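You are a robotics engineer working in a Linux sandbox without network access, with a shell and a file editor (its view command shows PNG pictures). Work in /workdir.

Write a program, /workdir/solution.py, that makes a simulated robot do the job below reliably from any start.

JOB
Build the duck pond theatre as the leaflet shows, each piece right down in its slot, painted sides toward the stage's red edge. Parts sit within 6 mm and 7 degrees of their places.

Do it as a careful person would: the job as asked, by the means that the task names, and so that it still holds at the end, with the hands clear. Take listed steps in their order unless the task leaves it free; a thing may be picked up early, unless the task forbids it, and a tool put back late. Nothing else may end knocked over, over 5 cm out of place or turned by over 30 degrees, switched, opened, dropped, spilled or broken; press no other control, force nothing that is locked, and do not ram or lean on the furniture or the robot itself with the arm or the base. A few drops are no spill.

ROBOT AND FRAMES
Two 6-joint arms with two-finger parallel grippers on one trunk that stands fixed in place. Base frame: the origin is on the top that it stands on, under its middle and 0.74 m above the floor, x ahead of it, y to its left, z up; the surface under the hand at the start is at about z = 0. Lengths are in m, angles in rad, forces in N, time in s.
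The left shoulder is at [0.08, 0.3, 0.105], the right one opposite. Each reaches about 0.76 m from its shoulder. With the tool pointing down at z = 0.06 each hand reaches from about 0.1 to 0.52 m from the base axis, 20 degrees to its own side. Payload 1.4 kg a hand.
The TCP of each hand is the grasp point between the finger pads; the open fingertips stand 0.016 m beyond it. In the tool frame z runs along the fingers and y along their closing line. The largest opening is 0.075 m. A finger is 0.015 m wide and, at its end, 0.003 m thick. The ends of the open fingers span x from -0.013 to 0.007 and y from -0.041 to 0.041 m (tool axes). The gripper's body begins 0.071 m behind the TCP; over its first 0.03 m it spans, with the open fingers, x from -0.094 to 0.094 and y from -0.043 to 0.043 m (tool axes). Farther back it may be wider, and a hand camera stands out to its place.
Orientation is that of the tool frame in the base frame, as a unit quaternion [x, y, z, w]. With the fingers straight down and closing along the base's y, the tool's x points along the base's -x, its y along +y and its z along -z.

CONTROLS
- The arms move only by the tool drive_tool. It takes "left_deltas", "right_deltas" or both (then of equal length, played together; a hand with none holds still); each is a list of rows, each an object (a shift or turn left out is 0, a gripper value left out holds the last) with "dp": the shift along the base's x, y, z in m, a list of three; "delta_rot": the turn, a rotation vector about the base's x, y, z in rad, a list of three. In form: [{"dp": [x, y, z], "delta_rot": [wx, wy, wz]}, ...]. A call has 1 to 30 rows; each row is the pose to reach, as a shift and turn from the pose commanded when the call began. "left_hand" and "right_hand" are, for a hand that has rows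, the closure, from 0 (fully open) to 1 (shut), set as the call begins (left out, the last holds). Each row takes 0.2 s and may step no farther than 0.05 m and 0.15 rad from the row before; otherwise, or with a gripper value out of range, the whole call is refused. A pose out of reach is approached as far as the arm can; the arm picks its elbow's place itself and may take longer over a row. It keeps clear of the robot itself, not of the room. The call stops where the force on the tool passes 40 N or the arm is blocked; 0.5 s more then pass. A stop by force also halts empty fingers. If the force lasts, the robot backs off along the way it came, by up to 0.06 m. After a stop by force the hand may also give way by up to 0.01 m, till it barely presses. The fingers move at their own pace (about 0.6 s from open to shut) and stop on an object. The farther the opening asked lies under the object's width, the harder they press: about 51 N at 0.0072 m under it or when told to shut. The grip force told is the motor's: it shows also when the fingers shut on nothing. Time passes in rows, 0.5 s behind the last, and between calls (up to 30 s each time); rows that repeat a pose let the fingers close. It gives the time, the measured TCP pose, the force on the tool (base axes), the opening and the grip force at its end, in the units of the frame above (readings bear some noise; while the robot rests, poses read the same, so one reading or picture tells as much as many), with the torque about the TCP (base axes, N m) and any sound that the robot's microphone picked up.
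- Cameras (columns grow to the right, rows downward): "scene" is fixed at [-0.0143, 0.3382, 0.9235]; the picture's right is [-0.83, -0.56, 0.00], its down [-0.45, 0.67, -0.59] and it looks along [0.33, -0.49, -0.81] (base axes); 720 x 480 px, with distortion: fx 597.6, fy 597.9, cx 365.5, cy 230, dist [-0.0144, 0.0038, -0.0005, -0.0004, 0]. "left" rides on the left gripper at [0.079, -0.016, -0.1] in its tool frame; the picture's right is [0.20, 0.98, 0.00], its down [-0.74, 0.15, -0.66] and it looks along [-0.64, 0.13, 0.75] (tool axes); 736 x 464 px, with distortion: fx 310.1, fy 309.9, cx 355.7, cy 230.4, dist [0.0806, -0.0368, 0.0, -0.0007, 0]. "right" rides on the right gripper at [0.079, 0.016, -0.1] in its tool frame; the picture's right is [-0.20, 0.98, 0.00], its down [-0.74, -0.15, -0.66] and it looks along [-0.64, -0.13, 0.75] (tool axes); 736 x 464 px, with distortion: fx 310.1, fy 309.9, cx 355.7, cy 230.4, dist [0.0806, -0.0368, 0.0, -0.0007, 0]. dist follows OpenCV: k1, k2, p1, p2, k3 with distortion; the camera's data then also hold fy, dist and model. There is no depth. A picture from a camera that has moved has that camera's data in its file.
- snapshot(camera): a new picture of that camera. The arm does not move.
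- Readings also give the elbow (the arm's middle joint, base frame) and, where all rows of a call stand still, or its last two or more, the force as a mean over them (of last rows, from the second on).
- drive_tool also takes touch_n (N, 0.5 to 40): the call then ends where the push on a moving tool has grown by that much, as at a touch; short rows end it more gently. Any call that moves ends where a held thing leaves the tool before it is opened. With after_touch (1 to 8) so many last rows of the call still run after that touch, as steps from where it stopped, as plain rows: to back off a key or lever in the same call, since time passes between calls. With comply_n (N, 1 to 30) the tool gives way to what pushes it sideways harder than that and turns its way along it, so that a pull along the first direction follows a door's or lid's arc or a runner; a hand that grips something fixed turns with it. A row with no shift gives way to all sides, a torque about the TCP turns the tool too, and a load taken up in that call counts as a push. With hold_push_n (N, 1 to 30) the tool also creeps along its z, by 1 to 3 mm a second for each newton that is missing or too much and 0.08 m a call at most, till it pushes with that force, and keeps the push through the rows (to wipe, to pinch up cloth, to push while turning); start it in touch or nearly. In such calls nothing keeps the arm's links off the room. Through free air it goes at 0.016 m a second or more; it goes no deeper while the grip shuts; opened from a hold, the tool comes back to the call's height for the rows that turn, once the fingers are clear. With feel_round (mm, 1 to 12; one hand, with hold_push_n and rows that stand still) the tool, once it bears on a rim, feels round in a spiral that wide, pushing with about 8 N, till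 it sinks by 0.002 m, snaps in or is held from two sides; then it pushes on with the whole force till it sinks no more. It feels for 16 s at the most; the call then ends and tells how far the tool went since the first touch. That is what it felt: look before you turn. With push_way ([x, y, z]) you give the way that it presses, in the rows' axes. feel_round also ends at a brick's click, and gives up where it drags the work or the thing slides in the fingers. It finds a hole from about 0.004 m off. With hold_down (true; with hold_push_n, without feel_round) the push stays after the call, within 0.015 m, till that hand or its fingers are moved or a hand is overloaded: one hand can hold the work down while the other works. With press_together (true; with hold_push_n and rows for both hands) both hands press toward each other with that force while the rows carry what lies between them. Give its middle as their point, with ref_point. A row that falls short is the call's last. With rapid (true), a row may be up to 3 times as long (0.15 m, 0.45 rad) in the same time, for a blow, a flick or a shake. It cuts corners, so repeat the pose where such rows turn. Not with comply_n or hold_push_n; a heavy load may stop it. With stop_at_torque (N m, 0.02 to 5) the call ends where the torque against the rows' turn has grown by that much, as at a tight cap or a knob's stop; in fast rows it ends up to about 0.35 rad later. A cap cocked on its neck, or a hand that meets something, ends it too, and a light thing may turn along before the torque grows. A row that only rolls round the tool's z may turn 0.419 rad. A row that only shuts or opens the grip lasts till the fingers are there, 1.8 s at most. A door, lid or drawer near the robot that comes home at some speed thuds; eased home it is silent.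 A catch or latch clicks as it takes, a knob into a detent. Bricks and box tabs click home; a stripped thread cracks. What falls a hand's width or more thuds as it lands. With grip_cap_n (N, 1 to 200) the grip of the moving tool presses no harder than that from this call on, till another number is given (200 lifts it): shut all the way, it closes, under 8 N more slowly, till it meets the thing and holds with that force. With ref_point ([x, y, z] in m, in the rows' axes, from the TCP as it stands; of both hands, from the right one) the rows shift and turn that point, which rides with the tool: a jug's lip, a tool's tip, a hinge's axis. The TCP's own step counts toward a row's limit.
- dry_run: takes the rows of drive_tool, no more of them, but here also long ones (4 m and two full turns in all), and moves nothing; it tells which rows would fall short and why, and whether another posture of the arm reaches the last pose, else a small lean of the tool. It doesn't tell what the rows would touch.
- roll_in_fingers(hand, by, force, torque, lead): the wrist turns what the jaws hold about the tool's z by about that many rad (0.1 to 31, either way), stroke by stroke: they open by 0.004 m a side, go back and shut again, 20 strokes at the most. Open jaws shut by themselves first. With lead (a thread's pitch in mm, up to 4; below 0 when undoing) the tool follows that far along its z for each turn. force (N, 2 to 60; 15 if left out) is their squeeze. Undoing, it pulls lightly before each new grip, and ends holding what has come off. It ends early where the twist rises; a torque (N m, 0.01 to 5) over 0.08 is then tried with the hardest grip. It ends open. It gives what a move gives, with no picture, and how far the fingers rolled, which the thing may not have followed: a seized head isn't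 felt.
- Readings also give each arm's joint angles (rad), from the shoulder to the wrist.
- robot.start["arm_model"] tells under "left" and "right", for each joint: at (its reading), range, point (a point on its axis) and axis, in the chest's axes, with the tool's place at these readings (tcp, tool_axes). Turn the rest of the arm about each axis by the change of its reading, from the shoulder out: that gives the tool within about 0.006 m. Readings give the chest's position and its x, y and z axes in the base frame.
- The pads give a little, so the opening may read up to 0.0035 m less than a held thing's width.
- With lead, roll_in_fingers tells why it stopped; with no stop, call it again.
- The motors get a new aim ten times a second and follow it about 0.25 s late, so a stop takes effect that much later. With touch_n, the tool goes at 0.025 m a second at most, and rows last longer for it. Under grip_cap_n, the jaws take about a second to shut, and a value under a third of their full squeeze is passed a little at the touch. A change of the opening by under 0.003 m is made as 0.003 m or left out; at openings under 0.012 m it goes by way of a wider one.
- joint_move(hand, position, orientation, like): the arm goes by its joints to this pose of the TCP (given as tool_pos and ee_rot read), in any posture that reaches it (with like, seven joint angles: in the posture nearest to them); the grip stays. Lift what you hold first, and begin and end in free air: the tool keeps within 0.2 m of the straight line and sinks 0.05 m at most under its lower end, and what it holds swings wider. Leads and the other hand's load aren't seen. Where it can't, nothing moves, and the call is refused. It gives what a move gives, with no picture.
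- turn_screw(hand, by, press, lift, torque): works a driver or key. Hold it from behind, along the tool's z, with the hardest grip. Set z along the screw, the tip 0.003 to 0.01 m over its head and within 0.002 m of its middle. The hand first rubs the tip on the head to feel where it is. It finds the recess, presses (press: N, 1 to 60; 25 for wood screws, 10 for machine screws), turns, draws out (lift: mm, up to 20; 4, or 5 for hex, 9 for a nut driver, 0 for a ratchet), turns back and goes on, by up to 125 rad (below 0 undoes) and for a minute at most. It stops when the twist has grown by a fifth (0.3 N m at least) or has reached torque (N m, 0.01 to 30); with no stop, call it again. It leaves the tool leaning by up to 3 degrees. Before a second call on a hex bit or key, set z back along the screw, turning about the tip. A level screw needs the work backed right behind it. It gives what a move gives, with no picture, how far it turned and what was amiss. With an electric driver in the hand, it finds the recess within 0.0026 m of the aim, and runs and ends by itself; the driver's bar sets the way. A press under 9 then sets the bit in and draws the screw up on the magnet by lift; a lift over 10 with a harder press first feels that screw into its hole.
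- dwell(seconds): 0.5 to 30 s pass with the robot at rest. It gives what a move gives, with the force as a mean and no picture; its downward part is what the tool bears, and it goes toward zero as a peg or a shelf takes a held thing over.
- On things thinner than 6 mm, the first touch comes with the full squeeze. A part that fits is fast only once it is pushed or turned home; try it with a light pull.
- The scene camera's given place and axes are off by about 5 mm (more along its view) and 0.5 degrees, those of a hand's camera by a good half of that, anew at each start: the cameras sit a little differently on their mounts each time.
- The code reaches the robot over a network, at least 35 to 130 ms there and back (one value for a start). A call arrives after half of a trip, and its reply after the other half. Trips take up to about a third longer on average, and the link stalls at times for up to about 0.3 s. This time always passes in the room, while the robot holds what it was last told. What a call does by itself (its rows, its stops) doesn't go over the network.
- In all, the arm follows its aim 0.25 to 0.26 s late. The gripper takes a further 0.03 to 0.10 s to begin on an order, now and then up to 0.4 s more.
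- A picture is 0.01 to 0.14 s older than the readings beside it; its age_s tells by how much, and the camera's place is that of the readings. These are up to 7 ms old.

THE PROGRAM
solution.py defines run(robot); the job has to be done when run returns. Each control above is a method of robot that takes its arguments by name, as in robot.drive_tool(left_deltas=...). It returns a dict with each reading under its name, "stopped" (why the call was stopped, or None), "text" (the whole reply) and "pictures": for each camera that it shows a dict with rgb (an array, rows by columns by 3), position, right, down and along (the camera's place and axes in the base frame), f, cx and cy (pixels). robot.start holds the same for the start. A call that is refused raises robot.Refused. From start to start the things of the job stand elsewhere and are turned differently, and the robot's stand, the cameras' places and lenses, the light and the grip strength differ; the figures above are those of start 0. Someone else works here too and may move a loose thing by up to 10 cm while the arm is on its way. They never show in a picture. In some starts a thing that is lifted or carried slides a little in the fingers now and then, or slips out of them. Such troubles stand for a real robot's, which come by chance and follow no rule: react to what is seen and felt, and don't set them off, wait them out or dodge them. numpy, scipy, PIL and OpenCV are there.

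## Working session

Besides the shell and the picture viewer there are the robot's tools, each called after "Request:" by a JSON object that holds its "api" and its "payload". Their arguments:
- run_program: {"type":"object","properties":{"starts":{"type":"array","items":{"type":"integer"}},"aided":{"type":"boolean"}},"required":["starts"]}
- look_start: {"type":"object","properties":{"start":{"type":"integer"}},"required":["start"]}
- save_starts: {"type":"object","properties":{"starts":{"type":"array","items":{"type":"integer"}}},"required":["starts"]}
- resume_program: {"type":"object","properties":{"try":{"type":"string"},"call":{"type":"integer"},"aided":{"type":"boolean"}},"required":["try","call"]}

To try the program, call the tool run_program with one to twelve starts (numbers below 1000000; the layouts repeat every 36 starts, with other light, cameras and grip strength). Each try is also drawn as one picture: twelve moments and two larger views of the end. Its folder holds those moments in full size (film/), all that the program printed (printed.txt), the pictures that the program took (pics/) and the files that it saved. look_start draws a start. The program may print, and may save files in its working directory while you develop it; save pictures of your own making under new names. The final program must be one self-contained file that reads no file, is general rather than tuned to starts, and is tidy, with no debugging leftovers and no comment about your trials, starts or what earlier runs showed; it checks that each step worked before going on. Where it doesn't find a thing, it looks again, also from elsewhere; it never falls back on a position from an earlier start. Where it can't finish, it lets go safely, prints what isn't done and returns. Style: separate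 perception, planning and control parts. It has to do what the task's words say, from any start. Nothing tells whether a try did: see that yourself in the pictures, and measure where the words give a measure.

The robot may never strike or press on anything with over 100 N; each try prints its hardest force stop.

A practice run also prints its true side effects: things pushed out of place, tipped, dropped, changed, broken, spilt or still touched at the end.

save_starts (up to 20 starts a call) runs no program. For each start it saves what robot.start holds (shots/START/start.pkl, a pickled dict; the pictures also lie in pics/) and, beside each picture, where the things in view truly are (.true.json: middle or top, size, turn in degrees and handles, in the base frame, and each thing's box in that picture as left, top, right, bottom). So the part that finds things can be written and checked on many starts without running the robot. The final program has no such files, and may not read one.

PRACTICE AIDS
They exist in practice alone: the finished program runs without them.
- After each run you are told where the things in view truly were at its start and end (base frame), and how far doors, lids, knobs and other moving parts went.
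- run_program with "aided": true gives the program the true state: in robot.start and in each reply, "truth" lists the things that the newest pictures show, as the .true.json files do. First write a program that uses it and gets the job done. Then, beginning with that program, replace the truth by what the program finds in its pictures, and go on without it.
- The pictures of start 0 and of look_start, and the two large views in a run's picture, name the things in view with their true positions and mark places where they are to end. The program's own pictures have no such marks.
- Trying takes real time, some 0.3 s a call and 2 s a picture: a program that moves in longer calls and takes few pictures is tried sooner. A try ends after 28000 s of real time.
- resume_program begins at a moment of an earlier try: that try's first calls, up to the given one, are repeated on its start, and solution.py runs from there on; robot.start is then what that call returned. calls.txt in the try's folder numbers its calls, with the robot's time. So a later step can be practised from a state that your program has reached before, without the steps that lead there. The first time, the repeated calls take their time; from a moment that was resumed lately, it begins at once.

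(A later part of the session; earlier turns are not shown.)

```bash
cd /workdir; cat src/p0_head.py src/p1_geometry.py src/p2_kit.py
```

```text
"""Builds the duck pond theatre with two arms, guided by the hand cameras.

Parts: geometry, the kit's model, the robot's model, perception, planning, control, the job.
Lengths are in metres unless a table says millimetres; poses are 4 x 4 matrices.
"""
import collections
import contextlib
import functools
import itertools

import cv2
import numpy as np
from scipy.linalg import block_diag
from scipy.ndimage import minimum_filter1d
from scipy.spatial.distance import cdist
from scipy.spatial.transform import Rotation

MM = 0.001
UP = np.array([0, 0, 1.0])
SIDE_LIGHT = 0.68
HANDS = ("left", "right")
# ======================================================================================
# Geometry
# ======================================================================================


def turn(vector):
    return cv2.Rodrigues(np.asarray(vector, float))[0]


def turn_vector(matrix):
    m = matrix
    sines = np.array([m[2, 1] - m[1, 2], m[0, 2] - m[2, 0], m[1, 0] - m[0, 1]]) / 2
    sine, cosine = np.linalg.norm(sines), (m[0, 0] + m[1, 1] + m[2, 2] - 1) / 2
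    if cosine < -0.9:
        return Rotation.from_matrix(m[:3, :3]).as_rotvec()
    return sines * (np.arctan2(sine, cosine) / sine if sine > 1e-12 else 1)


def about(axis, angle):
    """Rotations about one of the three axes, for one angle or an array of them."""
    matrix = np.zeros(np.shape(angle) + (3, 3))
    i, j = (axis + 1) % 3, (axis + 2) % 3
    matrix[..., axis, axis] = 1
    matrix[..., i, i] = matrix[..., j, j] = np.cos(angle)
    matrix[..., j, i] = np.sin(angle)
    matrix[..., i, j] = -matrix[..., j, i]
    return matrix


def pose(position=(0, 0, 0), rotation=np.eye(3)):
    matrix = np.zeros(np.broadcast_shapes(np.shape(position)[:-1], np.shape(rotation)[:-2]) + (4, 4))
    matrix[..., :3, :3], matrix[..., :3, 3], matrix[..., 3, 3] = rotation, position, 1
    return matrix


def inverse(frame):
    back = np.swapaxes(frame[..., :3, :3], -1, -2)
    return pose(-(back @ frame[..., :3, 3:])[..., 0], back)


def carry(frame, points):
    """The points of a frame (or of each of a stack of frames) in outer axes."""
    shift = frame[..., None, :3, 3] if frame.ndim > 2 else frame[:3, 3]
    return np.asarray(points, float) @ np.swapaxes(frame[..., :3, :3], -1, -2) + shift


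def nudged(frame, step):
    """The frame shifted by step[:3] and turned about its own origin by step[3:], in outer axes."""
    return pose(frame[:3, 3] + step[:3], turn(step[3:6]) @ frame[:3, :3])


def shifted(frame, shift):
    return pose(frame[..., :3, 3] + shift, frame[..., :3, :3])


def difference(frame, reference):
    """The step that nudges reference into frame."""
    return np.r_[frame[:3, 3] - reference[:3, 3], turn_vector(frame[:3, :3] @ reference[:3, :3].T)]


def swung(covariance, arm):
    """The covariance of a frame's step, given that of a pivot from which it lies at this offset."""
    lever = np.eye(6)
    lever[:3, 3:] = np.cross(arm, np.eye(3))
    return lever @ covariance @ lever.T


def spread(*deviations):
    return np.diag(np.square(np.hstack(deviations).astype(float)))


def unit(v):
    return v / np.maximum(np.linalg.norm(v, axis=-1, keepdims=True), 1e-12)


def rectangle(u0, u1, v0, v1):
    return [(u0, v0), (u1, v0), (u1, v1), (u0, v1)]


def ellipse(u, v, width, height=None):
    height = height or width
    angles = np.linspace(0, 2 * np.pi, int(10 * np.sqrt(max(width, height))), endpoint=False)
    return np.c_[u + width * np.cos(angles), v + height * np.sin(angles)]


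def star(u, v, outer, inner, tips, first):
    angles = np.radians(first) + np.arange(2 * tips) * np.pi / tips
    return np.tile([outer, inner], tips)[:, None] * np.c_[np.cos(angles), np.sin(angles)] + (u, v)


def merged(outlines, within=rectangle(-150, 150, 0, 150)):
    """The outline of several overlapping ones, cut to a rectangle."""
    fine = 16
    low = np.maximum(np.vstack(outlines).min(0), np.min(within, 0))
    high = np.minimum(np.vstack(outlines).max(0), np.max(within, 0))
    image = np.zeros(np.rint((high - low) * fine).astype(int)[::-1] + 1, np.uint8)
    for outline in outlines:
        cv2.fillPoly(image, [np.rint((np.array(outline) - low) * fine).astype(np.int32)], 1)
    contour = max(cv2.findContours(image, cv2.RETR_EXTERNAL, cv2.CHAIN_APPROX_SIMPLE)[0], key=cv2.contourArea)
    return cv2.approxPolyDP(contour, 0.1 * fine, True)[:, 0] / fine + low


def sampled(lines, spacing):
    """Points along straight lines, the lines' directions, and two normals for each: those of the facets that meet
    in a line which shows only as a silhouette, or that of the face which a line is painted on."""
    points, directions, facets = [], [], []
    for a, b, *normals in lines:
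        count = max(1, int(np.linalg.norm(b - a) / spacing))
        points.append(a + (b - a) * ((np.arange(count) + 0.5) / count)[:, None])
        directions.append(np.tile(unit(b - a), (count, 1)))
        facets.append(np.tile(normals or np.zeros((2, 3)), (count, 1, 1)))
    return np.vstack(points), np.vstack(directions), np.vstack(facets)


def lit(normals, up):
    """The share of a colour that faces show, in light from above."""
    return (SIDE_LIGHT + (1 - SIDE_LIGHT) * (normals @ up))[:, None]


class Wedge:
    """A solid of one colour between two level rectangles, each given as z, x from and to, y from and to (mm)."""

    def __init__(self, first, second, colour):
        self.corners = np.array([[(x, y, z) for x, y in rectangle(*box)] for z, *box in (first, second)]) * MM
        a, b = self.corners
        normals = unit(np.r_[np.cross(np.roll(a, -1, 0) - a, b - a), [(0, 0, 1), (0, 0, 1)]])
        anchors = np.r_[a, a[:1], b[:1]]
        self.normals = normals * np.sign((normals * (anchors - self.corners.mean((0, 1)))).sum(1))[:, None]
        self.levels = (self.normals * anchors).sum(1)
        self.colour = np.array(colour, float)

    def distance(self, points):
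        return (points @ self.normals.T - self.levels).max(-1)

    def cast(self, origin, rays, shrink, up):
        slopes = rays @ self.normals.T
        steps = (self.levels - shrink - self.normals @ origin) / np.where(np.abs(slopes) < 1e-9, 1e-9, slopes)
        entries = np.where(slopes <= -1e-9, steps, 0)
        hit = np.flatnonzero(entries.max(1) < np.where(slopes > -1e-9, steps, np.inf).min(1))
        return hit, entries[hit].max(1), self.colour * lit(self.normals[entries[hit].argmax(1)], up)

    def edges(self, spacing):
        a, b = self.corners
        return sampled([*zip(a, np.roll(a, 1, 0)), *zip(b, np.roll(b, 1, 0)), *zip(a, b)], spacing)


class Prism:
    """An outline (mm) drawn out along one axis, with paint on one of its two faces.

    Upright prisms have their outline in y and z and their paint toward -x; flat ones have it in x and y
    and their paint on top. The odd colour is that of an upright one's back, or of a flat one's side toward -x.
    A decal is an outline with a colour.
    """
    CELL = 0.25 * MM
    BORDER = 40

    def __init__(self, outline, depth, paint, side, odd=None, decals=(), flat=False):
        self.outline = np.array(outline, float) * MM
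        if cv2.contourArea(np.float32(outline), True) < 0:
            self.outline = self.outline[::-1]
        ways = unit(np.roll(self.outline, -1, 0) - self.outline)
        self.normals = np.c_[ways[:, 1], -ways[:, 0], np.zeros(len(ways))]
        self.axes = [0, 1, 2] if flat else [1, 2, 0]
        self.low = np.r_[self.outline.min(0), depth[0] * MM]
        self.high = np.r_[self.outline.max(0), depth[1] * MM]
        self.flat = flat
        self.is_box = len(outline) == 4
        self.decals = [np.array(shape, float) * MM for shape, _ in decals]
        self.colours = np.array([side, side if odd is None else odd, paint] + [c for _, c in decals], float)
        self.cell = max(self.CELL, (self.high - self.low)[:2].max() / 1100)
        self.corner = self.low[:2] - self.BORDER * self.cell
        size = np.ceil((self.high[:2] - self.corner) / self.cell).astype(int) + self.BORDER
        inside = self._filled(np.zeros(size[::-1], np.uint8), self.outline, 1)
        self.field = self.cell * (cv2.distanceTransform(1 - inside, cv2.DIST_L2, 5)
                                  - cv2.distanceTransform(inside, cv2.DIST_L2, 5) + inside)
        self.painting = np.full(size[::-1], 2, np.uint8)
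        for index, shape in enumerate(self.decals):
            self._filled(self.painting, shape, 3 + index)

    def _filled(self, image, shape, value):
        return cv2.fillPoly(image, [np.round((shape - self.corner) / self.cell * 16).astype(np.int32)], value, shift=4)

    def _cells(self, points):
        cells = np.rint((points[..., :2] - self.corner) / self.cell).astype(int)
        return np.clip(cells[..., 1], 0, self.field.shape[0] - 1), np.clip(cells[..., 0], 0, self.field.shape[1] - 1)

    def _outer(self, local):
        points = np.empty_like(local)
        points[..., self.axes] = local
        return points

    def distance(self, points):
        local = points[..., self.axes]
        beyond = np.maximum(self.low - local, local - self.high)
        across = np.hypot(np.maximum(beyond[..., 0], 0), np.maximum(beyond[..., 1], 0))
        across = np.where(across > 0, across, beyond[..., :2].max(-1))
        if not self.is_box:
            across = np.maximum(across, self.field[self._cells(local)])
        along = beyond[..., 2]
        return np.hypot(np.maximum(across, 0), np.maximum(along, 0)) + np.minimum(np.maximum(across, along), 0)

    def cast(self, origin, rays, shrink, up):
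        """Which rays hit, how far out, and the colour there."""
        origin, rays = origin[self.axes], rays[:, self.axes]
        rays = np.where(np.abs(rays) < 1e-9, 1e-9, rays)
        first, second = (self.low + shrink - origin) / rays, (self.high - shrink - origin) / rays
        entries = np.minimum(first, second)
        hit = np.flatnonzero(np.maximum(entries.max(1), 0) < np.maximum(first, second).min(1))
        if len(hit) == 0:
            return hit, np.zeros(0), np.zeros((0, 3))
        rays, enter, leave = rays[hit], entries[hit, 2], np.maximum(first, second)[hit, 2]
        face = (enter > 0) & (self.field[self._cells(origin + enter[:, None] * rays)] <= -shrink)
        face &= entries[hit].argmax(1) == 2
        corners = self.outline - shrink * unit(self.normals + np.roll(self.normals, 1, 0))[:, :2] - origin[:2]
        sides = rays[:, :2] @ (corners[:, ::-1] * (1, -1)).T
        slopes = rays @ self.normals.T
        steps = (corners * self.normals[:, :2]).sum(1) / np.minimum(slopes, -1e-9)
        crossing = (sides * np.roll(sides, -1, 1) <= 0) & (slopes < 0) & (steps > 0)
        steps = np.where(crossing & (steps >= enter[:, None] - 1e-4) & (steps <= leave[:, None]), steps, np.inf)
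        near = np.where(face, enter, steps.min(1))
        kept = np.isfinite(near)
        face, rays, near, facet = face[kept], rays[kept], near[kept], steps[kept].argmin(1)
        painted = face & ((rays[:, 2] < 0) == self.flat)
        odd = self.normals[facet, 0] < -0.5 if self.flat else face
        colours = self.colours[np.where(painted, self.painting[self._cells(origin + near[:, None] * rays)], odd.astype(int))]
        light = lit(np.where(face[:, None], -np.sign(rays) * (0, 0, 1), self.normals[facet]), up[self.axes])
        return hit[kept], near, colours * (1 if self.flat else light / np.where(face[:, None], SIDE_LIGHT, 1))

    def edges(self, spacing):
        """Points on the edges and the decals' borders."""
        painted = (self.high[2],) if self.flat else (self.low[2], (0, 0, -1), (0, 0, 0))
        loops = [(self.outline, self.low[2]), (self.outline, self.high[2])] + [(decal, *painted) for decal in self.decals]
        lines = [(np.r_[a, w], np.r_[b, w], *normals) for loop, w, *normals in loops for a, b in zip(loop, np.roll(loop, -1, 0))]
        across = [(np.r_[corner, self.low[2]], np.r_[corner, self.high[2]]) + ((a, b) if a @ b > 0.8 else ())
                  for corner, a, b in zip(self.outline, self.normals, np.roll(self.normals, 1, 0))]
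        parts = zip(sampled(lines, spacing), sampled(across, spacing if self.flat else spacing / 2))
        return [self._outer(np.vstack(part)) for part in parts]


class Shape:
    """A rigid thing made of prisms and wedges. Its handle is the prism by whose faces it is pinched."""
    SPACING = 1.5 * MM

    def __init__(self, solids, handle=None):
        self.solids, self.handle = solids, handle or solids[0]
        edges = [solid.edges(self.SPACING) for solid in solids]
        self.points, self.directions, self.facets = map(np.vstack, zip(*edges))
        self.boxes = [(points.min(0), points.max(0)) for points, _, _ in edges]
        self.rank = (np.arange(len(self.points)) * 0.6180339887) % 1
        self.low, self.high = self.points.min(0), self.points.max(0)

    def some(self, count):
        """So many points on its edges."""
        return self.points[self.rank < count / len(self.rank)]

    def distance(self, points):
        return np.min([solid.distance(points) for solid in self.solids], axis=0)


class Body:
    """A shape at a pose in the board's frame."""

    def __init__(self, shape, frame):
        self.shape, self.pose = shape, frame
# ======================================================================================
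# The kit. All in mm. The board's frame: origin on the table under the stage's middle, x toward the back.
# A piece's frame: origin where its shoulder meets the middle of its tab, painted face toward -x.
# ======================================================================================

TABLE, WALL, DARK = (225, 195, 135), (205, 192, 175), (70, 70, 66)
MAT, WOOD, WOOD_SIDE = (85, 128, 115), (232, 208, 150), (135, 118, 80)
WHITE, HOLE, CARD_EDGE, CARD_BACK = (235, 235, 225), (70, 62, 48), (205, 208, 195), (136, 140, 131)
GRASS, POND, BANK, RED, YELLOW = (170, 225, 110), (155, 215, 250), (220, 160, 100), (175, 50, 45), (215, 170, 30)
BROWN, ORANGE = (110, 72, 42), (228, 112, 38)
TABLE_REACH = np.array([450, 650])
MAT_TOP, RACK_TOP, STAGE_TOP, TAB_DEPTH = 9, 24, 29, 13
SLOT_WIDTH, PILLAR_HEIGHT, NOTCH_DEPTH, HOOK_LENGTH = 4.4, 128, 8, 15.5
SLOT_PLAY = 0.06  # rad that a card can lean either way in its slot
LEAFLET_LEAN = np.radians(30)


def tab(length, root=0, end=-TAB_DEPTH):
    half, knee = length / 2, end + 3 * np.sign(root - end)
    full, tip = (-2, 2, -half, half), (-0.7, 0.7, 1.3 - half, half - 1.3)
    return [Wedge((root, *full), (knee, *full), CARD_EDGE), Wedge((knee, *full), (end, *tip), CARD_EDGE)]


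def card(outline, paint, decals, tab_length):
    return Shape([Prism(outline, (-2, 2), paint, CARD_EDGE, CARD_BACK, decals)] + tab(tab_length))


def sky_shape():
    outline = [(105, 0), (105, 140), (-42, 140), (-42, 132), (-62, 132), (-62, 140), (-105, 140), (-105, 0)]
    cloud = merged([ellipse(0, 20, 22, 7.5), ellipse(6, 26, 10, 8), ellipse(-8, 25, 8.5, 6)]) - (0, 20)
    return card(outline, (150, 205, 235), [(cloud + (57, 112), WHITE), (cloud + (1, 96), WHITE)], 100)


def hill_shape():
    light, dark, frame = ellipse(49.5, 0, 89.5, 76), ellipse(-50, 0, 94, 58), rectangle(-103, 103, 0, 90)
    dots = [(ellipse(y, z, 2), WHITE) for y, z in ((48, 62), (30, 58), (12, 50), (2, 38), (-14, 42), (-32, 47))]
    return card(merged([light, dark], frame), (120, 185, 80), [(merged([dark], frame), (85, 155, 65))] + dots, 76)


def tree_shape(crown_colour, dot_colour):
    trunk = [(17.4, 0), (7, 13), (6, 62), (-6, 62), (-7, 13), (-17.4, 0)]
    crown = [ellipse(14.5, 70, 17.2), ellipse(-14.5, 70, 17.2), ellipse(0, 88, 21.8)]
    dots = [(ellipse(y, z, 2.7), dot_colour) for y, z in ((9, 98), (-8, 96), (6, 84), (18, 70), (-2, 68), (-17, 73))]
    return card(merged([trunk] + crown), BROWN, [(merged(crown), crown_colour)] + dots, 28)


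def wave_shape(crests, height, paint, tab_length):
    top = np.c_[11.0 * np.arange(-crests + 1, crests), height - 5 * (np.arange(2 * crests - 1) % 2)]
    foam = np.r_[top - (0, 4.8), top[::-1] - (0, 7.0)]
    return card(np.r_[top, [(top[-1, 0], 0), (top[0, 0], 0)]], paint, [(foam, (190, 210, 215))], tab_length)


def duck_shape(scale, tab_length):
    head, beak = ellipse(13.5, 41.9, 14.2), ellipse(29, 40.5, 9.2, 3.9)
    outline = merged([ellipse(-0.9, 14.3, 27.7, 18.5), head, beak, [(-18.7, 27), (-34, 37), (-27.7, 13), (-18.7, 13)]])
    decals = [(merged([beak], rectangle(27.2, 45, 0, 60)), ORANGE), (ellipse(-5.2, 16, 14.7, 8.2), (180, 125, 20)),
              (ellipse(16.6, 45.3, 5.1), WHITE), (ellipse(17.9, 45, 2.6), DARK)]
    return card(outline * scale, YELLOW, [(shape * scale, colour) for shape, colour in decals], tab_length)


def reed_shape():
    heads = [ellipse(10, 35, 4.1, 9), ellipse(-10, 35, 4.1, 9), ellipse(0, 49, 4.1, 9)]
    stalks = [[(12.8, 0), (14.6, 25.8), (-14.6, 25.8), (-12.8, 0)], rectangle(-3.2, 3.2, 20, 44), rectangle(8, 12, 20, 30),
              rectangle(-12, -8, 20, 30)]
    return card(merged(stalks + heads), (62, 130, 58), [(head, BROWN) for head in heads], 13)


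def sun_shape():
    """Its origin is where its hook rests on an edge. It is pinched by its face and its hook."""
    rim, shaded = (165, 168, 158), (120, 122, 115)
    disc = Prism(star(0, 0, 21, 17.2, 12, 15), (-5.4, -2.4), ORANGE, rim, CARD_BACK, [(ellipse(0, 0, 14.6), (240, 200, 25))])
    hook = [Wedge((0, -2.4, 5.4, -9, 9), (12, -2.4, 5.4, -9, 9), shaded),
            Wedge((0, 2.4, 5.4, -9, 9), (-12.5, 2.4, 5.4, -9, 9), shaded),
            Wedge((-12.5, 2.4, 5.4, -9, 9), (-HOOK_LENGTH, 3.4, 4.4, -9, 9), shaded)]
    return Shape([disc] + hook, Prism(rectangle(-9, 9, -12.5, 12), (-5.4, 5.4), ORANGE, CARD_EDGE))


def pillar_shape():
    bands = [(rectangle(-18, 18, 0, 5), YELLOW), (rectangle(-18, 18, 44, 50), YELLOW)]
    shaft = Prism(rectangle(-18, 18, 0, PILLAR_HEIGHT), (-5, 5), RED, CARD_EDGE, CARD_BACK, bands)
    return Shape([shaft] + tab(22) + tab(22, PILLAR_HEIGHT, PILLAR_HEIGHT + 10))


def arch_shape():
    """Its origin is the middle of its underside."""
    y = np.linspace(-128, 128, 25)
    outline = np.r_[np.c_[y, 39.3 - 13 * (y / 128) ** 2], [(128, 0), (-128, 0)]]
    stars = [(star(y, 18.7, r, 0.45 * r, 5, 90), YELLOW) for y, r in ((0, 11), (45, 9), (-45, 9), (90, 7), (-90, 7))]
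    return Shape([Prism(outline, (-6.5, 6.5), RED, CARD_EDGE, CARD_BACK, [(rectangle(-128, 128, 0, 4), YELLOW)] + stars)])


class Part:
    """A part of the kit: its place in the racks, its seat in the theatre, and half the span of its tabs.

    Its gate is the height over the seat at which it may first catch, and it passes there best at an offset in x.
    It goes in leaning forward by so many rad, and so many more for each mm of height, to spare the wrist or a neighbour.
    """

    def __init__(self, name, shape, rack, seat, span, gate=TAB_DEPTH, offset=0, rests_on=(), lean=(0, 0)):
        self.name, self.shape, self.rests_on, self.lean = name, shape, rests_on, lean
        self.rack, self.seat = pose(np.r_[rack, RACK_TOP][:3] * MM), pose(np.r_[seat, STAGE_TOP][:3] * MM)
        self.span, self.gate, self.offset = span * MM, gate * MM, offset * MM
        self.hangs, self.stands = len(rests_on) == 1, len(rests_on) == 2
        self.carrier = rests_on[0] if self.hangs else "stage"

    def way_in(self, height, offset=0.0):
        """Its pose at this height on the way in, in the frame of its seat."""
        lean = self.lean[0] + self.lean[1] * np.clip(height / MM - NOTCH_DEPTH, 0, 22)
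        return pose((offset, 0, 0), about(1, -lean)) @ pose((0, 0, height))


def kit_list():
    """In the leaflet's order."""
    duckling, reed, pillar = duck_shape(0.583, 18), reed_shape(), pillar_shape()
    return [
        Part("sky", sky_shape(), (182, 267), (82, 0), 50, lean=(0.05, 0)),
        Part("sun", sun_shape(), (-81, 267, 59), (82, -52, STAGE_TOP + 132), 9, 23, -1.8, ["sky"], (0.05, 0.005)),
        Part("hill", hill_shape(), (182, -267), (54, 0), 38, lean=(0.05, 0)),
        Part("apple tree", tree_shape((50, 125, 58), (190, 55, 45)), (112, 322), (26, 66), 14),
        Part("cherry tree", tree_shape((215, 150, 175), WHITE), (112, 212), (26, -66), 14),
        Part("long wave", wave_shape(9, 30, (45, 88, 145), 58), (112, -267), (-2, 0), 29, lean=(0.05, 0)),
        Part("mother duck", duck_shape(1, 30), (42, 318.7), (-30, 42), 15),
        Part("first duckling", duckling, (42, 204.4), (-30, -16), 9),
        Part("second duckling", duckling, (42, -205.6), (-30, -60), 9),
        Part("left reed", reed, (42, -275), (-58, 76), 6.5),
        Part("right reed", reed, (42, -340), (-58, -76), 6.5),
        Part("short wave", wave_shape(6, 17, (48, 130, 130), 44), (-23, 267), (-58, 0), 22),
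        Part("left pillar", pillar, (-23, -222), (-84, 108), 11),
        Part("right pillar", pillar, (-23, -312), (-84, -108), 11),
        Part("arch", arch_shape(), (162, 0, MAT_TOP), (-84, 0, STAGE_TOP + PILLAR_HEIGHT), 108, 10, 0, ["left pillar", "right pillar"]),
    ]


def stage_shape(kit):
    slots = [(*part.seat[:2, 3] / MM, 2 * part.span / MM + 1) for part in kit if not part.rests_on]
    decals = [(rectangle(12, 98, -130, 130), GRASS), (rectangle(-98, -70, -130, 130), BANK)]
    for rim, colour in ((1.4, WHITE), (0, HOLE)):
        half = SLOT_WIDTH / 2 + rim
        decals += [(rectangle(x - half, x + half, y - size / 2 - rim, y + size / 2 + rim), colour) for x, y, size in slots]
    return Shape([Prism(rectangle(-98.5, 98, -130, 130), (MAT_TOP, STAGE_TOP), POND, (110, 95, 65), (140, 48, 42), decals, True)])


def board_shape():
    """The mat, the racks and the sun's holder."""
    blocks = [rectangle(x - 11, x + 11, y - 95, y + 95) for x in (182, 112, 42, -23) for y in (267, -267)]
    blocks.append(rectangle(-96, -66, 237, 297))
    holder = Wedge((RACK_TOP, -83, -79, 251, 283), (59, -83, -79, 251, 283), CARD_EDGE)
    return Shape([Prism(rectangle(-113, 207, -380, 380), (0, MAT_TOP), MAT, (170, 145, 100), flat=True), holder]
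                 + [Prism(block, (MAT_TOP, RACK_TOP), WOOD, WOOD_SIDE, flat=True) for block in blocks])


def leaflet_shape():
    """With the boldest patches of its print. Its origin is where the plane of its face meets the table."""
    green, blue, red = (85, 130, 55), (75, 120, 150), (110, 50, 50)
    patches = [(rectangle(-196.7, -105.7, 55.3, 85.7), green), (rectangle(-196.7, -105.7, 26, 55.3), blue),
               ([(176.3, 244.7), (105, 231.3), (113.7, 219), (186.3, 231.3)], green),
               ([(186.3, 231.3), (113.7, 219), (123.7, 207.3), (196, 219)], blue),
               ([(196, 219), (123.7, 207.3), (124.3, 199.7), (196.7, 213.3)], red),
               ([(64.3, 251.7), (25, 244.3), (25.7, 220.3), (63.7, 227.3)], blue),
               ([(-0.7, 226), (-74, 212.7), (-74, 188.7), (-0.7, 188.7)], (135, 165, 180)),
               ([(-7, 75.7), (-33.3, 75), (-56.7, 70.7), (-76.7, 62.7), (-76.3, 17.7), (-6, 29.7)], red)]
    return Shape([Prism(rectangle(-210, 210, 6, 306), (0, 10), (200, 205, 200), WHITE, decals=patches)])


def room_shape(leaflet_reach):
    """What the arms keep away from besides the kit: the table, the walls, the shelves and, as long as the leaflet
    is not found, all the room that it may take."""
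    blocks = [((-900, 900, -1200, 1200), (-100, 0)), ((440, 700, -1200, 1200), (0, 1000)),
              ((-900, 700, -900, -635), (0, 1000)), ((130, 700, 580, 1500), (0, 1000))]
    leaflet = Wedge((0, 220, 500, -330, 310), (280, 370, 500, -330, 310), WALL)
    return Shape([Wedge((low, *box), (high, *box), WALL) for box, (low, high) in blocks] + [leaflet] * leaflet_reach)


def trunk_shape():
    """The robot's mast, its head and its shoulders, in its base frame."""
    blocks = [((-65, 65, -65, 65), (0, 800)), ((-50, 250, -70, 70), (580, 780))]
    blocks += [((5, 115, y - 55, y + 55), (0, 150)) for y in (300, -300)]
    return Shape([Wedge((low, *box), (high, *box), DARK) for box, (low, high) in blocks])
```

```bash
cd /workdir; cat src/p3_robot.py src/p4_edges.py
```

```text
# ======================================================================================
# The robot: kinematics and shape
# ======================================================================================

WIDEST_GAP = 0.075
# Sections of a finger in the tool's frame (mm): z, x from and to, inner and outer face beyond half the gap.
FINGER = np.array([(16, -4.4, 6.1, 0, 3), (4, -15.6, 6.1, 0, 5), (-5.7, -23.7, 6.1, 0.3, 6.5), (-49.6, -65.5, 6.6, 3.6, 22.9)])
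FINGER_SHAPES = {side: Shape([Wedge(*np.multiply(pair, (1, 1, 1, side, side)), DARK) for pair in zip(FINGER, FINGER[1:])])
                 for side in (1, -1)}


def finger_balls():
    """Balls (x, y, z, radius in mm) that fill a finger, with smaller ones along the rim of its heel."""
    balls = []
    for z in (14.5, 10, 4, -3, -11, -21, -33, -45):
        back, front, inner, outer = (np.interp(-z, -FINGER[:, 0], FINGER[:, k]) for k in range(1, 5))
        radius = (outer - inner) / 2
        for x in np.linspace(back + 0.7 * radius, front - 0.7 * radius, int((front - back) / max(1.7 * radius, 5)) + 1):
            balls.append((x, inner + radius, z, radius))
    balls += [(x, 19.5, -56.5, 5.5) for x in np.linspace(-88, 3, 11)] + [(x, 9, -56.5, 6) for x in (-87, -77, -67, 2)]
    balls += [(x, np.interp(-z, (30, 51), (13, 21)), z, 3.5) for x, z in
              ((-45, -32), (-51, -37), (-57, -42), (-65, -46), (-73, -50), (-81, -52), (4, -33), (4, -42), (4, -50))]
    return np.array(balls)


PAD = np.array([(x, 0, z) for z, back in ((14.5, -5), (10, -9), (5, -14), (0, -17)) for x in np.linspace(back, 5, 4)]) * MM
PINCH, FINGERTIP = PAD.mean(0), np.array([0.85, 0, 16]) * MM


class Chain:
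    """One arm as built. Joint angles come as arrays of six, or stacks of them."""
    LOW = np.array([-2.583, -1.536, 0.035, -1.536, 0.035, -2.059])
    HIGH = np.array([3.019, 2.059, 3.054, 1.536, 3.107, 2.059])
    SHOULDER, UPPER, FORE, WRIST = 0.02, 0.264, np.array([0.245, 0, 0.06]), 0.074
    TOOL = np.array([0.044, 0, 0.1662])
    FLANGE = about(1, np.pi / 2)
    MASSES = np.array([0.9, 0.9, 0.45, 0.4, 0.7])

    def __init__(self, hand):
        self.side = 1 if hand == "right" else -1
        self.foot = np.array([0.06, -0.3 * self.side, 0.105])
        lens = np.array([79, 16.5 * self.side, -100])
        across, along = unit(np.array([[-0.203 * self.side, 0.979, 0], [-0.643, -0.133 * self.side, 0.754]]))
        self.mount = pose(lens * MM, Rotation.from_matrix(np.c_[across, np.cross(along, across), along]).as_matrix())
        camera = lens + (8, 2 * self.side, -9)
        rigid = [(x, *ring) for x in np.linspace(-89, 2, 9) for side in (1, -1) for ring in ((38 * side, -77, 6), (30 * side, -67, 5.5))]
        rigid += [(x, y, -70, 8) for x in (-86, 0) for y in (-20, -7, 7, 20)]
        rigid += [(x, y, -85, 14) for x in np.linspace(-80, -7, 4) for y in np.linspace(-29, 29, 4)]
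        rigid += [(-44, 0, z, 34) for z in (-115, -140, -165)] + [(-85, 0, -108, 20), (*camera, 20)]
        rigid += [(*spot, 8) for spot in np.linspace(camera, (-20, 0, -135), 8)[1:-1]]
        finger = finger_balls()
        self.hand = np.vstack([finger, finger * (1, -1, 1, 1), rigid]) * MM
        self.sliding = np.r_[np.ones(len(finger)), -np.ones(len(finger)), np.zeros(len(rigid))]
        self.radii = np.r_[self.hand[:, 3], [0.04] * 2, [0.042] * 7, [0.042] * 6]
        self.berth = self.radii + np.r_[np.where(self.sliding, 0.002, 0.008), [0.015] * 15]

    def frames(self, q):
        """The tool's pose, a point on each joint's axis, and the axes."""
        q = np.moveaxis(np.asarray(q, float), -1, 0)
        turret = about(2, self.side * q[0])
        upper, fore = turret @ about(1, q[1]), turret @ about(1, q[1] + q[2] - np.pi / 2)
        wrist = fore @ about(1, q[3])
        head = wrist @ about(2, self.side * (np.pi / 2 - q[4]))
        tool = head @ about(0, self.side * q[5]) @ self.FLANGE
        links = [0 * turret[..., 0], self.SHOULDER * turret[..., 0], self.UPPER * upper[..., 2], fore @ self.FORE,
                 self.WRIST * wrist[..., 0], 0 * turret[..., 0]]
        points = self.foot + np.cumsum(np.stack(links, -2), -2)
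        axes = [self.side * turret[..., 2]] + [turret[..., 1]] * 3 + [-self.side * wrist[..., 2], self.side * head[..., 0]]
        return pose(points[..., 5, :] + tool @ self.TOOL, tool), points, np.stack(axes, -2)

    def tool(self, q):
        return self.frames(q)[0]

    def rates(self, q):
        """How the tool shifts and turns with each joint."""
        tool, points, axes = self.frames(q)
        return np.r_[np.cross(axes, tool[:3, 3] - points).T, axes.T]

    def solve(self, tool):
        """The joint angles for a pose of the tool; not a number where the arm is too short."""
        wrist = tool[..., :3, 3] - tool[..., :3, :3] @ self.TOOL - self.foot
        yaw = np.arctan2(wrist[..., 1], wrist[..., 0])
        head = about(2, -yaw) @ tool[..., :3, :3] @ self.FLANGE.T
        swing = np.arcsin(np.clip(head[..., 1, 0], -1, 1))
        pitch = np.arctan2(-head[..., 0, 0], -head[..., 2, 0]) + np.pi / 2
        rest = about(2, -swing) @ about(1, -pitch) @ head
        out = np.hypot(wrist[..., 0], wrist[..., 1]) - self.SHOULDER - self.WRIST * np.cos(pitch)
        up = wrist[..., 2] + self.WRIST * np.sin(pitch)
        fore = np.linalg.norm(self.FORE)
        cosine = (out ** 2 + up ** 2 - self.UPPER ** 2 - fore ** 2) / (2 * self.UPPER * fore)
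        bend = np.arccos(np.where(np.abs(cosine) < 1, cosine, np.nan))
        shoulder = np.arctan2(out, up) - np.arctan2(fore * np.sin(bend), self.UPPER + fore * np.cos(bend))
        elbow = bend + np.arctan2(self.FORE[2], self.FORE[0])
        return np.stack([self.side * yaw, shoulder, elbow, pitch - shoulder - elbow + np.pi / 2, np.pi / 2 - self.side * swing,
                         self.side * np.arctan2(rest[..., 2, 1], rest[..., 1, 1])], -1)

    def margin(self, q):
        """How far the joints are from their limits, and the arm from a straight elbow or a wrist over the shoulder."""
        fore = q[..., 1] + q[..., 2]
        out = (self.SHOULDER + self.UPPER * np.sin(q[..., 1]) + self.FORE[0] * np.sin(fore) - self.FORE[2] * np.cos(fore)
               + self.WRIST * np.sin(fore + q[..., 3]))
        least = np.min([np.minimum(q - self.LOW, self.HIGH - q).min(-1), 0.35 * (q[..., 2] - 0.3),
                        0.5 * (np.sin(q[..., 4]) - 0.15), 2 * (out - 0.04)], axis=0)
        return np.nan_to_num(least, nan=-1)

    def load(self, q):
        """The torques of the arm's weight about its joints."""
        tool, points, axes = self.frames(q)
        centres = np.concatenate([(points[..., 1:5, :] + points[..., 2:, :]) / 2, carry(tool, [(-0.04, 0, -0.11)])], -2)
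        carried = np.triu(np.ones((6, 6)))[:, 1:] * self.MASSES * 9.81
        moments = carried @ centres - carried.sum(1)[:, None] * points
        return moments[..., 0] * axes[..., 1] - moments[..., 1] * axes[..., 0]

    def hand_balls(self, gap):
        return self.hand[:, :3] + np.outer(self.sliding, (0, gap / 2, 0))

    def balls(self, q, gap):
        """The centres of balls that fill the hand, the wrist (2), the forearm (7) and the upper arm (6)."""
        tool, points, axes = self.frames(q)
        shoulder, elbow, wrist, head = (points[..., k:k + 1, :] for k in range(1, 5))
        return np.concatenate([carry(tool, self.hand_balls(gap)), head, head - 0.045 * self.side * axes[..., 4:5, :],
                               wrist + (elbow - wrist) * np.linspace(0, 1, 7)[:, None],
                               elbow + (shoulder - elbow) * np.linspace(0, 1, 7)[1:, None]], -2)


CHAINS = {hand: Chain(hand) for hand in HANDS}


def finger_bodies(tool, gap):
    return [Body(FINGER_SHAPES[side], tool @ pose((0, side * gap / 2, 0))) for side in (1, -1)]
# ======================================================================================
# Perception: fitting the model's edges to pictures
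# ======================================================================================


def tones(colours):
    """Colours in a space where shade counts for little and hue for much."""
    logs = np.log(colours + np.float32(25))
    return logs - np.float32(0.25) * (logs[..., :1] + logs[..., 1:2] + logs[..., 2:])


class View:
    """A picture, its lens, the pose of its camera in the board's frame, how far off the robot covers each pixel,
    and the fingers as they stood."""

    def __init__(self, picture):
        self.image = np.asarray(picture["rgb"], np.float32)
        self.size = np.array(self.image.shape[1::-1])
        self.focal = np.array([picture["f"], picture.get("fy", picture["f"])])
        self.centre = np.array([picture["cx"], picture["cy"]])
        self.lens = np.array(picture.get("dist", np.zeros(5)), float)
        axes = Rotation.from_matrix(np.c_[picture["right"], picture["down"], picture["along"]]).as_matrix()
        self.told = pose(picture["position"], axes)
        self.pose = self.told.copy()
        self.cover = np.full(self.image.shape[:2], np.inf, np.float32)
        self.fingers, self._slopes = [], {}

    def pixels(self, local):
        x, y = (local[..., :2] / np.maximum(local[..., 2:], 1e-3)).T
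        k1, k2, p1, p2, k3 = self.lens
        r = np.minimum(x * x + y * y, 2.4)
        gain = 1 + r * (k1 + r * (k2 + r * k3))
        bent = np.stack([x * gain + 2 * p1 * x * y + p2 * (r + 2 * x * x),
                         y * gain + 2 * p2 * x * y + p1 * (r + 2 * y * y)]).T
        return bent * self.focal + self.centre

    def project(self, points):
        return self.pixels(carry(inverse(self.pose), points))

    def pixel_rates(self, points):
        """How the points' pixels change as they move, n x 2 x 3."""
        here = self.project(points)
        return np.stack([(self.project(points + step) - here) / 1e-5 for step in np.eye(3) * 1e-5], axis=2)

    def rays(self, pixels):
        matrix = np.array([[self.focal[0], 0, self.centre[0]], [0, self.focal[1], self.centre[1]], [0, 0, 1]])
        flat = cv2.undistortPoints(np.asarray(pixels, float).reshape(-1, 1, 2), matrix, self.lens)[:, 0]
        return unit(np.c_[flat, np.ones(len(flat))]) @ self.pose[:3, :3].T

    def shows(self, points, border=4):
        local = carry(inverse(self.pose), points)
        pixels = self.pixels(local)
        shown = (local[:, 2] > 0.02) & (pixels > border).all(1) & (pixels < self.size - 1 - border).all(1)
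        cells = pixels[shown].astype(int)
        shown[shown] = local[shown, 2] < self.cover[cells[:, 1], cells[:, 0]]
        return shown

    def cover_with(self, centres, radii):
        local = carry(inverse(self.pose), centres)
        for index in np.argsort(-local[:, 2]):
            spot, radius = local[index], radii[index]
            way = unit(spot)
            sideways = unit(np.cross(way, (0.1, 1, 0)))
            rim = spot + 1.1 * radius * ellipse(0, 0, 1) @ np.array([sideways, np.cross(way, sideways)])
            if rim[:, 2].max() > 0.01 and way[2] > 0.15:
                rim[:, 2] = np.maximum(rim[:, 2], 0.01)
                outline = cv2.convexHull(self.pixels(rim).astype(np.int32))
                cv2.fillConvexPoly(self.cover, outline, float(spot[2] - radius))

    def colours(self, pixels):
        grid = np.asarray(pixels, np.float32).reshape(len(pixels), -1, 2)
        found = cv2.remap(self.image, grid[..., 0], grid[..., 1], cv2.INTER_LINEAR, borderMode=cv2.BORDER_REPLICATE)
        return found.reshape(*np.shape(pixels)[:-1], 3)

    def slopes(self, blur, pixels):
        """Gradients of the tones along columns and rows, scaled so that a step's peak is its height."""
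        stride = max(1, int(blur / 2))
        if blur not in self._slopes:
            gradients = np.gradient(cv2.GaussianBlur(tones(self.image), (0, 0), blur), axis=(1, 0))
            self._slopes[blur] = np.float16(np.concatenate(gradients, axis=2)[::stride, ::stride] * 2.5 * blur)
        cells = np.clip(np.rint(pixels / stride).astype(int), 0, (self.size - 1) // stride)
        return np.float32(self._slopes[blur][cells[..., 1], cells[..., 0]])


def floor(origin, rays):
    """Where rays meet the table's plane; far off for those that do not sink."""
    return origin + rays * origin[2] / np.maximum(-rays[:, 2:], 1e-4)


def trace(origin, rays, bodies, shrink=0.0):
    """The distance to the first body along each ray, and the colour expected there."""
    reach = np.full(len(rays), np.inf)
    colours = np.where((np.abs(floor(origin, rays)[:, :2]) < TABLE_REACH * MM).all(1)[:, None], TABLE, WALL).astype(float)
    for body in bodies:
        start, ways = carry(inverse(body.pose), origin), rays @ body.pose[:3, :3]
        middle, radius = (body.shape.low + body.shape.high) / 2, np.linalg.norm(body.shape.high - body.shape.low) / 2
        offset = middle - start
        near = np.flatnonzero(offset @ offset - np.maximum(ways @ offset, 0) ** 2 < (radius + MM) ** 2)
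        for solid in body.shape.solids if len(near) else ():
            hit, distance, colour = solid.cast(start, ways[near], shrink, body.pose[2, :3])
            nearer = distance < reach[near[hit]]
            hit = near[hit[nearer]]
            reach[hit], colours[hit] = distance[nearer], colour[nearer]
    return reach, colours


class Edges:
    """The edge points of a body that a view should show, with the step in tone expected across each."""
    LEAST_STEP = 0.12

    def __init__(self, view, body, scene, pitch=4.0):
        self.view, self.body = view, body
        shape, eye = body.shape, view.pose[:3, 3]
        points = carry(body.pose, shape.points)
        first, second = np.einsum("nfc,nc->fn", shape.facets, unit(shape.points - carry(inverse(body.pose), eye)))
        grazed = (first != 0) & (second == 0) & (first > -0.16)
        chosen = np.flatnonzero(view.shows(points) & (first * second <= 0) & ~grazed)
        along = view.project(points[chosen] + shape.directions[chosen] @ body.pose[:3, :3].T * shape.SPACING)
        along -= view.project(points[chosen])
        dense = shape.rank[chosen] < np.linalg.norm(along, axis=1) / pitch
        for finger in view.fingers:
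            dense &= finger.shape.distance(carry(inverse(finger.pose), points[chosen])) > 1.5 * MM
        chosen, along = chosen[dense], unit(along[dense])
        lengths = np.linalg.norm(points[chosen] - eye, axis=1)
        clear = trace(eye, unit(points[chosen] - eye), scene, 0.3 * MM)[0] > lengths - 0.5 * MM
        chosen, along, lengths = chosen[clear], along[clear], lengths[clear]
        normals, steps = np.c_[-along[:, 1], along[:, 0]], np.zeros((len(chosen), 3))
        if len(chosen):
            pixels = view.project(points[chosen])
            sides = tones(trace(eye, view.rays(np.r_[pixels + 1.3 * normals, pixels - 1.3 * normals]), scene)[1])
            steps = sides[:len(chosen)] - sides[len(chosen):]
        strong = np.linalg.norm(steps, axis=1) > self.LEAST_STEP
        self.index, self.normals = chosen[strong], normals[strong]
        self.heights, self.tints = np.linalg.norm(steps[strong], axis=1), unit(steps[strong])
        self.tolerances = np.hypot(0.9, 0.25 * MM * view.focal[0] / lengths[strong])
        self.found = self.strengths = self.misses = self.clarity = None

    def __len__(self):
        return len(self.index)

    def points(self):
        return carry(self.body.pose, self.body.shape.points[self.index])

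    def search(self, span, most=4):
        """Finds the likeliest real edges along each point's normal, within span pixels."""
        offsets = np.arange(-span - 1, span + 1.01, 0.5)
        pixels = self.view.project(self.points())
        line = pixels[:, None] + offsets[:, None] * self.normals[:, None]
        along = np.c_[self.normals[:, 1], -self.normals[:, 0]][:, None]
        profile = sum(self.view.colours(line + side * along) for side in (-1, 0, 1)) / 3
        close = profile[:, np.abs(offsets) <= 1.5]
        self.clarity = np.clip([(close.max((1, 2)) - 40) / 50, (250 - close.min((1, 2))) / 25, (self.heights - 0.1) / 0.15], 0, 1).prod(0)
        plain, steps = (p[:, 3:] + p[:, 2:-1] - p[:, 1:-2] - p[:, :-3] for p in (profile, tones(profile)))
        sizes = np.linalg.norm(steps, axis=2)
        matching = np.einsum("nkc,nc->nk", steps, self.tints) / (sizes + 1e-6)
        plain = np.linalg.norm(plain - 0.5 * plain.mean(2, keepdims=True), axis=2)
        response = np.where(matching > 0.3, np.sqrt(np.abs(matching)) * plain, 0)
        before, here, after = response[:, :-2], response[:, 1:-1], response[:, 2:]
        peak = (here >= before) & (here > after) & (before > 0) & (after > 0)
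        strength = np.clip((sizes[:, 1:-1] - 0.02) / (0.3 * self.heights[:, None] + 0.03), 0, 1)
        strength *= peak * np.clip(1.4 * matching[:, 1:-1], 0, 1)
        places = offsets[2:-3] + 0.25 + 0.25 * (before - after) / np.minimum(before - 2 * here + after, -1e-6)
        best = np.argsort(-strength + 0.01 * np.abs(offsets[2:-3]), axis=1)[:, :most]
        self.strengths = np.take_along_axis(strength, best, 1)
        places = np.where(self.strengths > 0, np.take_along_axis(places, best, 1), 0)
        self.found = places + (pixels * self.normals).sum(1)[:, None]

    def weigh(self, width):
        """Each point's distance to its best edge at this width of doubt, and its weight."""
        gaps = self.found - (self.view.project(self.points()) * self.normals).sum(1)[:, None]
        weights = self.strengths / (1 + (gaps / width) ** 2) ** 2
        best = weights.argmax(1)[:, None]
        gaps, strengths = np.take_along_axis(gaps, best, 1)[:, 0], np.take_along_axis(self.strengths, best, 1)[:, 0]
        self.misses = np.where(strengths > 0.2, np.abs(gaps) / self.tolerances, np.inf)
        return gaps, weights.max(1)


class Fit:
    """Moves the loose cameras and bodies, within their joint covariance, till the model's edges meet the pictures'."""
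    NOISE, GOOD = 0.9, 0.55

    def __init__(self, views, targets, scene, loose, covariance):
        self.views, self.targets, self.scene, self.loose = views, targets, scene, loose
        self.start = [thing.pose.copy() for thing in loose]
        values, vectors = np.linalg.eigh(covariance)
        kept = values > 1e-14
        self.root = vectors[:, kept] * np.sqrt(values[kept])
        self.state = np.zeros(kept.sum())
        self.information = np.eye(kept.sum())
        self.sets = []

    def _place(self, state):
        self.state = state
        for thing, start, step in zip(self.loose, self.start, (self.root @ state).reshape(-1, 6)):
            thing.pose = nudged(start, step)

    def _sample(self, pitch):
        sets = (Edges(view, body, self.scene + view.fingers, pitch) for view in self.views for body in self.targets)
        self.sets = [edges for edges in sets if len(edges)]

    def _rates(self, edges):
        points = edges.points()
        rates = edges.view.pixel_rates(points)
        full = np.zeros((len(points), 2, len(self.root)))
        for place, thing in enumerate(self.loose):
            sign = 1 if thing is edges.body else -1 if thing is edges.view else 0
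            if sign:
                arms = (points - thing.pose[:3, 3])[:, None]
                full[:, :, 6 * place:6 * place + 6] = sign * np.concatenate([rates, np.cross(arms, rates)], axis=2)
        return full @ self.root

    def hunt(self, rng, draws=500):
        """A random search that narrows down on the best overlap of the edges, from blurred to sharp."""
        width = np.eye(len(self.state)) * 1.3
        for _ in range(9):
            self._sample(9.0)
            if not self.sets:
                return
            rates = [self._rates(edges) for edges in self.sets]
            doubts = [np.linalg.norm(np.einsum("nc,ncp->np", e.normals, r) @ width, axis=1) for e, r in zip(self.sets, rates)]
            doubt = max(np.percentile(each, 75) * min(1, len(each) / 10) for each in doubts)
            if doubt < 1.6:
                return
            blur = min((1.5, 2.5, 4.0, 7.0), key=lambda b: abs(b - 0.35 * doubt))
            for _ in range(2):
                centre = np.zeros(len(self.state)) if _ == 0 else centre
                steps = centre + rng.standard_normal((draws, len(self.state))) @ width.T
                steps[0] = centre
                scores = self._overlap(rates, doubts, steps, blur, rng) - 0.002 * np.square(self.state + steps).sum(1)
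                best = steps[np.argsort(-scores)[:draws // 25]]
                weights = np.linspace(1, 0.1, len(best)) ** 3
                centre = weights @ best / weights.sum()
                width = np.linalg.cholesky(0.7 * np.cov(best.T).reshape(width.shape) + 0.3 * width @ width.T * 0.6)
            self._place(self.state + centre)

    def _overlap(self, rates, doubts, steps, blur, rng):
        """How well the edges meet those of the pictures after each step, judged mainly by those that are in doubt."""
        total, count, shares = np.zeros(len(steps)), 0, [np.minimum(doubt / (2 * blur), 1) ** 2 for doubt in doubts]
        for edges, rate, share in zip(self.sets, rates, shares):
            some = rng.random(len(edges)) < share * min(1, 350 / sum(map(np.sum, shares)))
            view = edges.view
            pixels = view.project(edges.points()[some]) + np.einsum("ncp,sp->snc", rate[some], steps)
            pattern = (edges.normals[some, :, None] * edges.tints[some, None]).reshape(-1, 6)
            slopes = view.slopes(blur, pixels)
            match = np.einsum("snk,nk->sn", slopes, pattern)
            match = np.maximum(match, 0) ** 2 / (np.linalg.norm(slopes, axis=2) + 1e-6)
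            total += np.tanh(match / (0.4 * edges.heights[some] + 0.04)).sum(1)
            count += some.sum()
        return total / max(count, 1)

    def refine(self, stages=((7, (4.0, 2.5, 1.6)), (3, (1.2, 0.8, 0.8)))):
        for span, widths in stages:
            self._sample(4.0)
            for edges in self.sets:
                edges.search(span)
            across = [np.einsum("nc,ncp->np", edges.normals, self._rates(edges)) for edges in self.sets]
            for width in np.repeat(widths, 2):
                self.information, pull = np.eye(len(self.state)), -self.state
                for edges, rates in zip(self.sets, across):
                    gaps, weights = edges.weigh(width)
                    weighted = rates.T * weights / max(self.NOISE, width) ** 2
                    self.information = self.information + weighted @ rates
                    pull = pull + weighted @ gaps
                self._place(self.state + np.linalg.solve(self.information, pull))
        for edges in self.sets:
            edges.weigh(1.0)
        return self

    def covariance(self):
        return self.root @ np.linalg.solve(self.information, self.root.T)

    def support(self, body=None, view=None):
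        """How many edge points should show clearly, and the share that lie on a real edge."""
        sets = [edges for edges in self.sets if body in (None, edges.body) and view in (None, edges.view)]
        count = sum(edges.clarity.sum() for edges in sets)
        return count, float(sum(edges.clarity[edges.misses < 1].sum() for edges in sets) / max(count, 1))

    def lead(self, body=None, view=None):
        """How many more of them lie on a real edge than a good fit needs."""
        count, share = self.support(body, view)
        return count * (share - self.GOOD)
```

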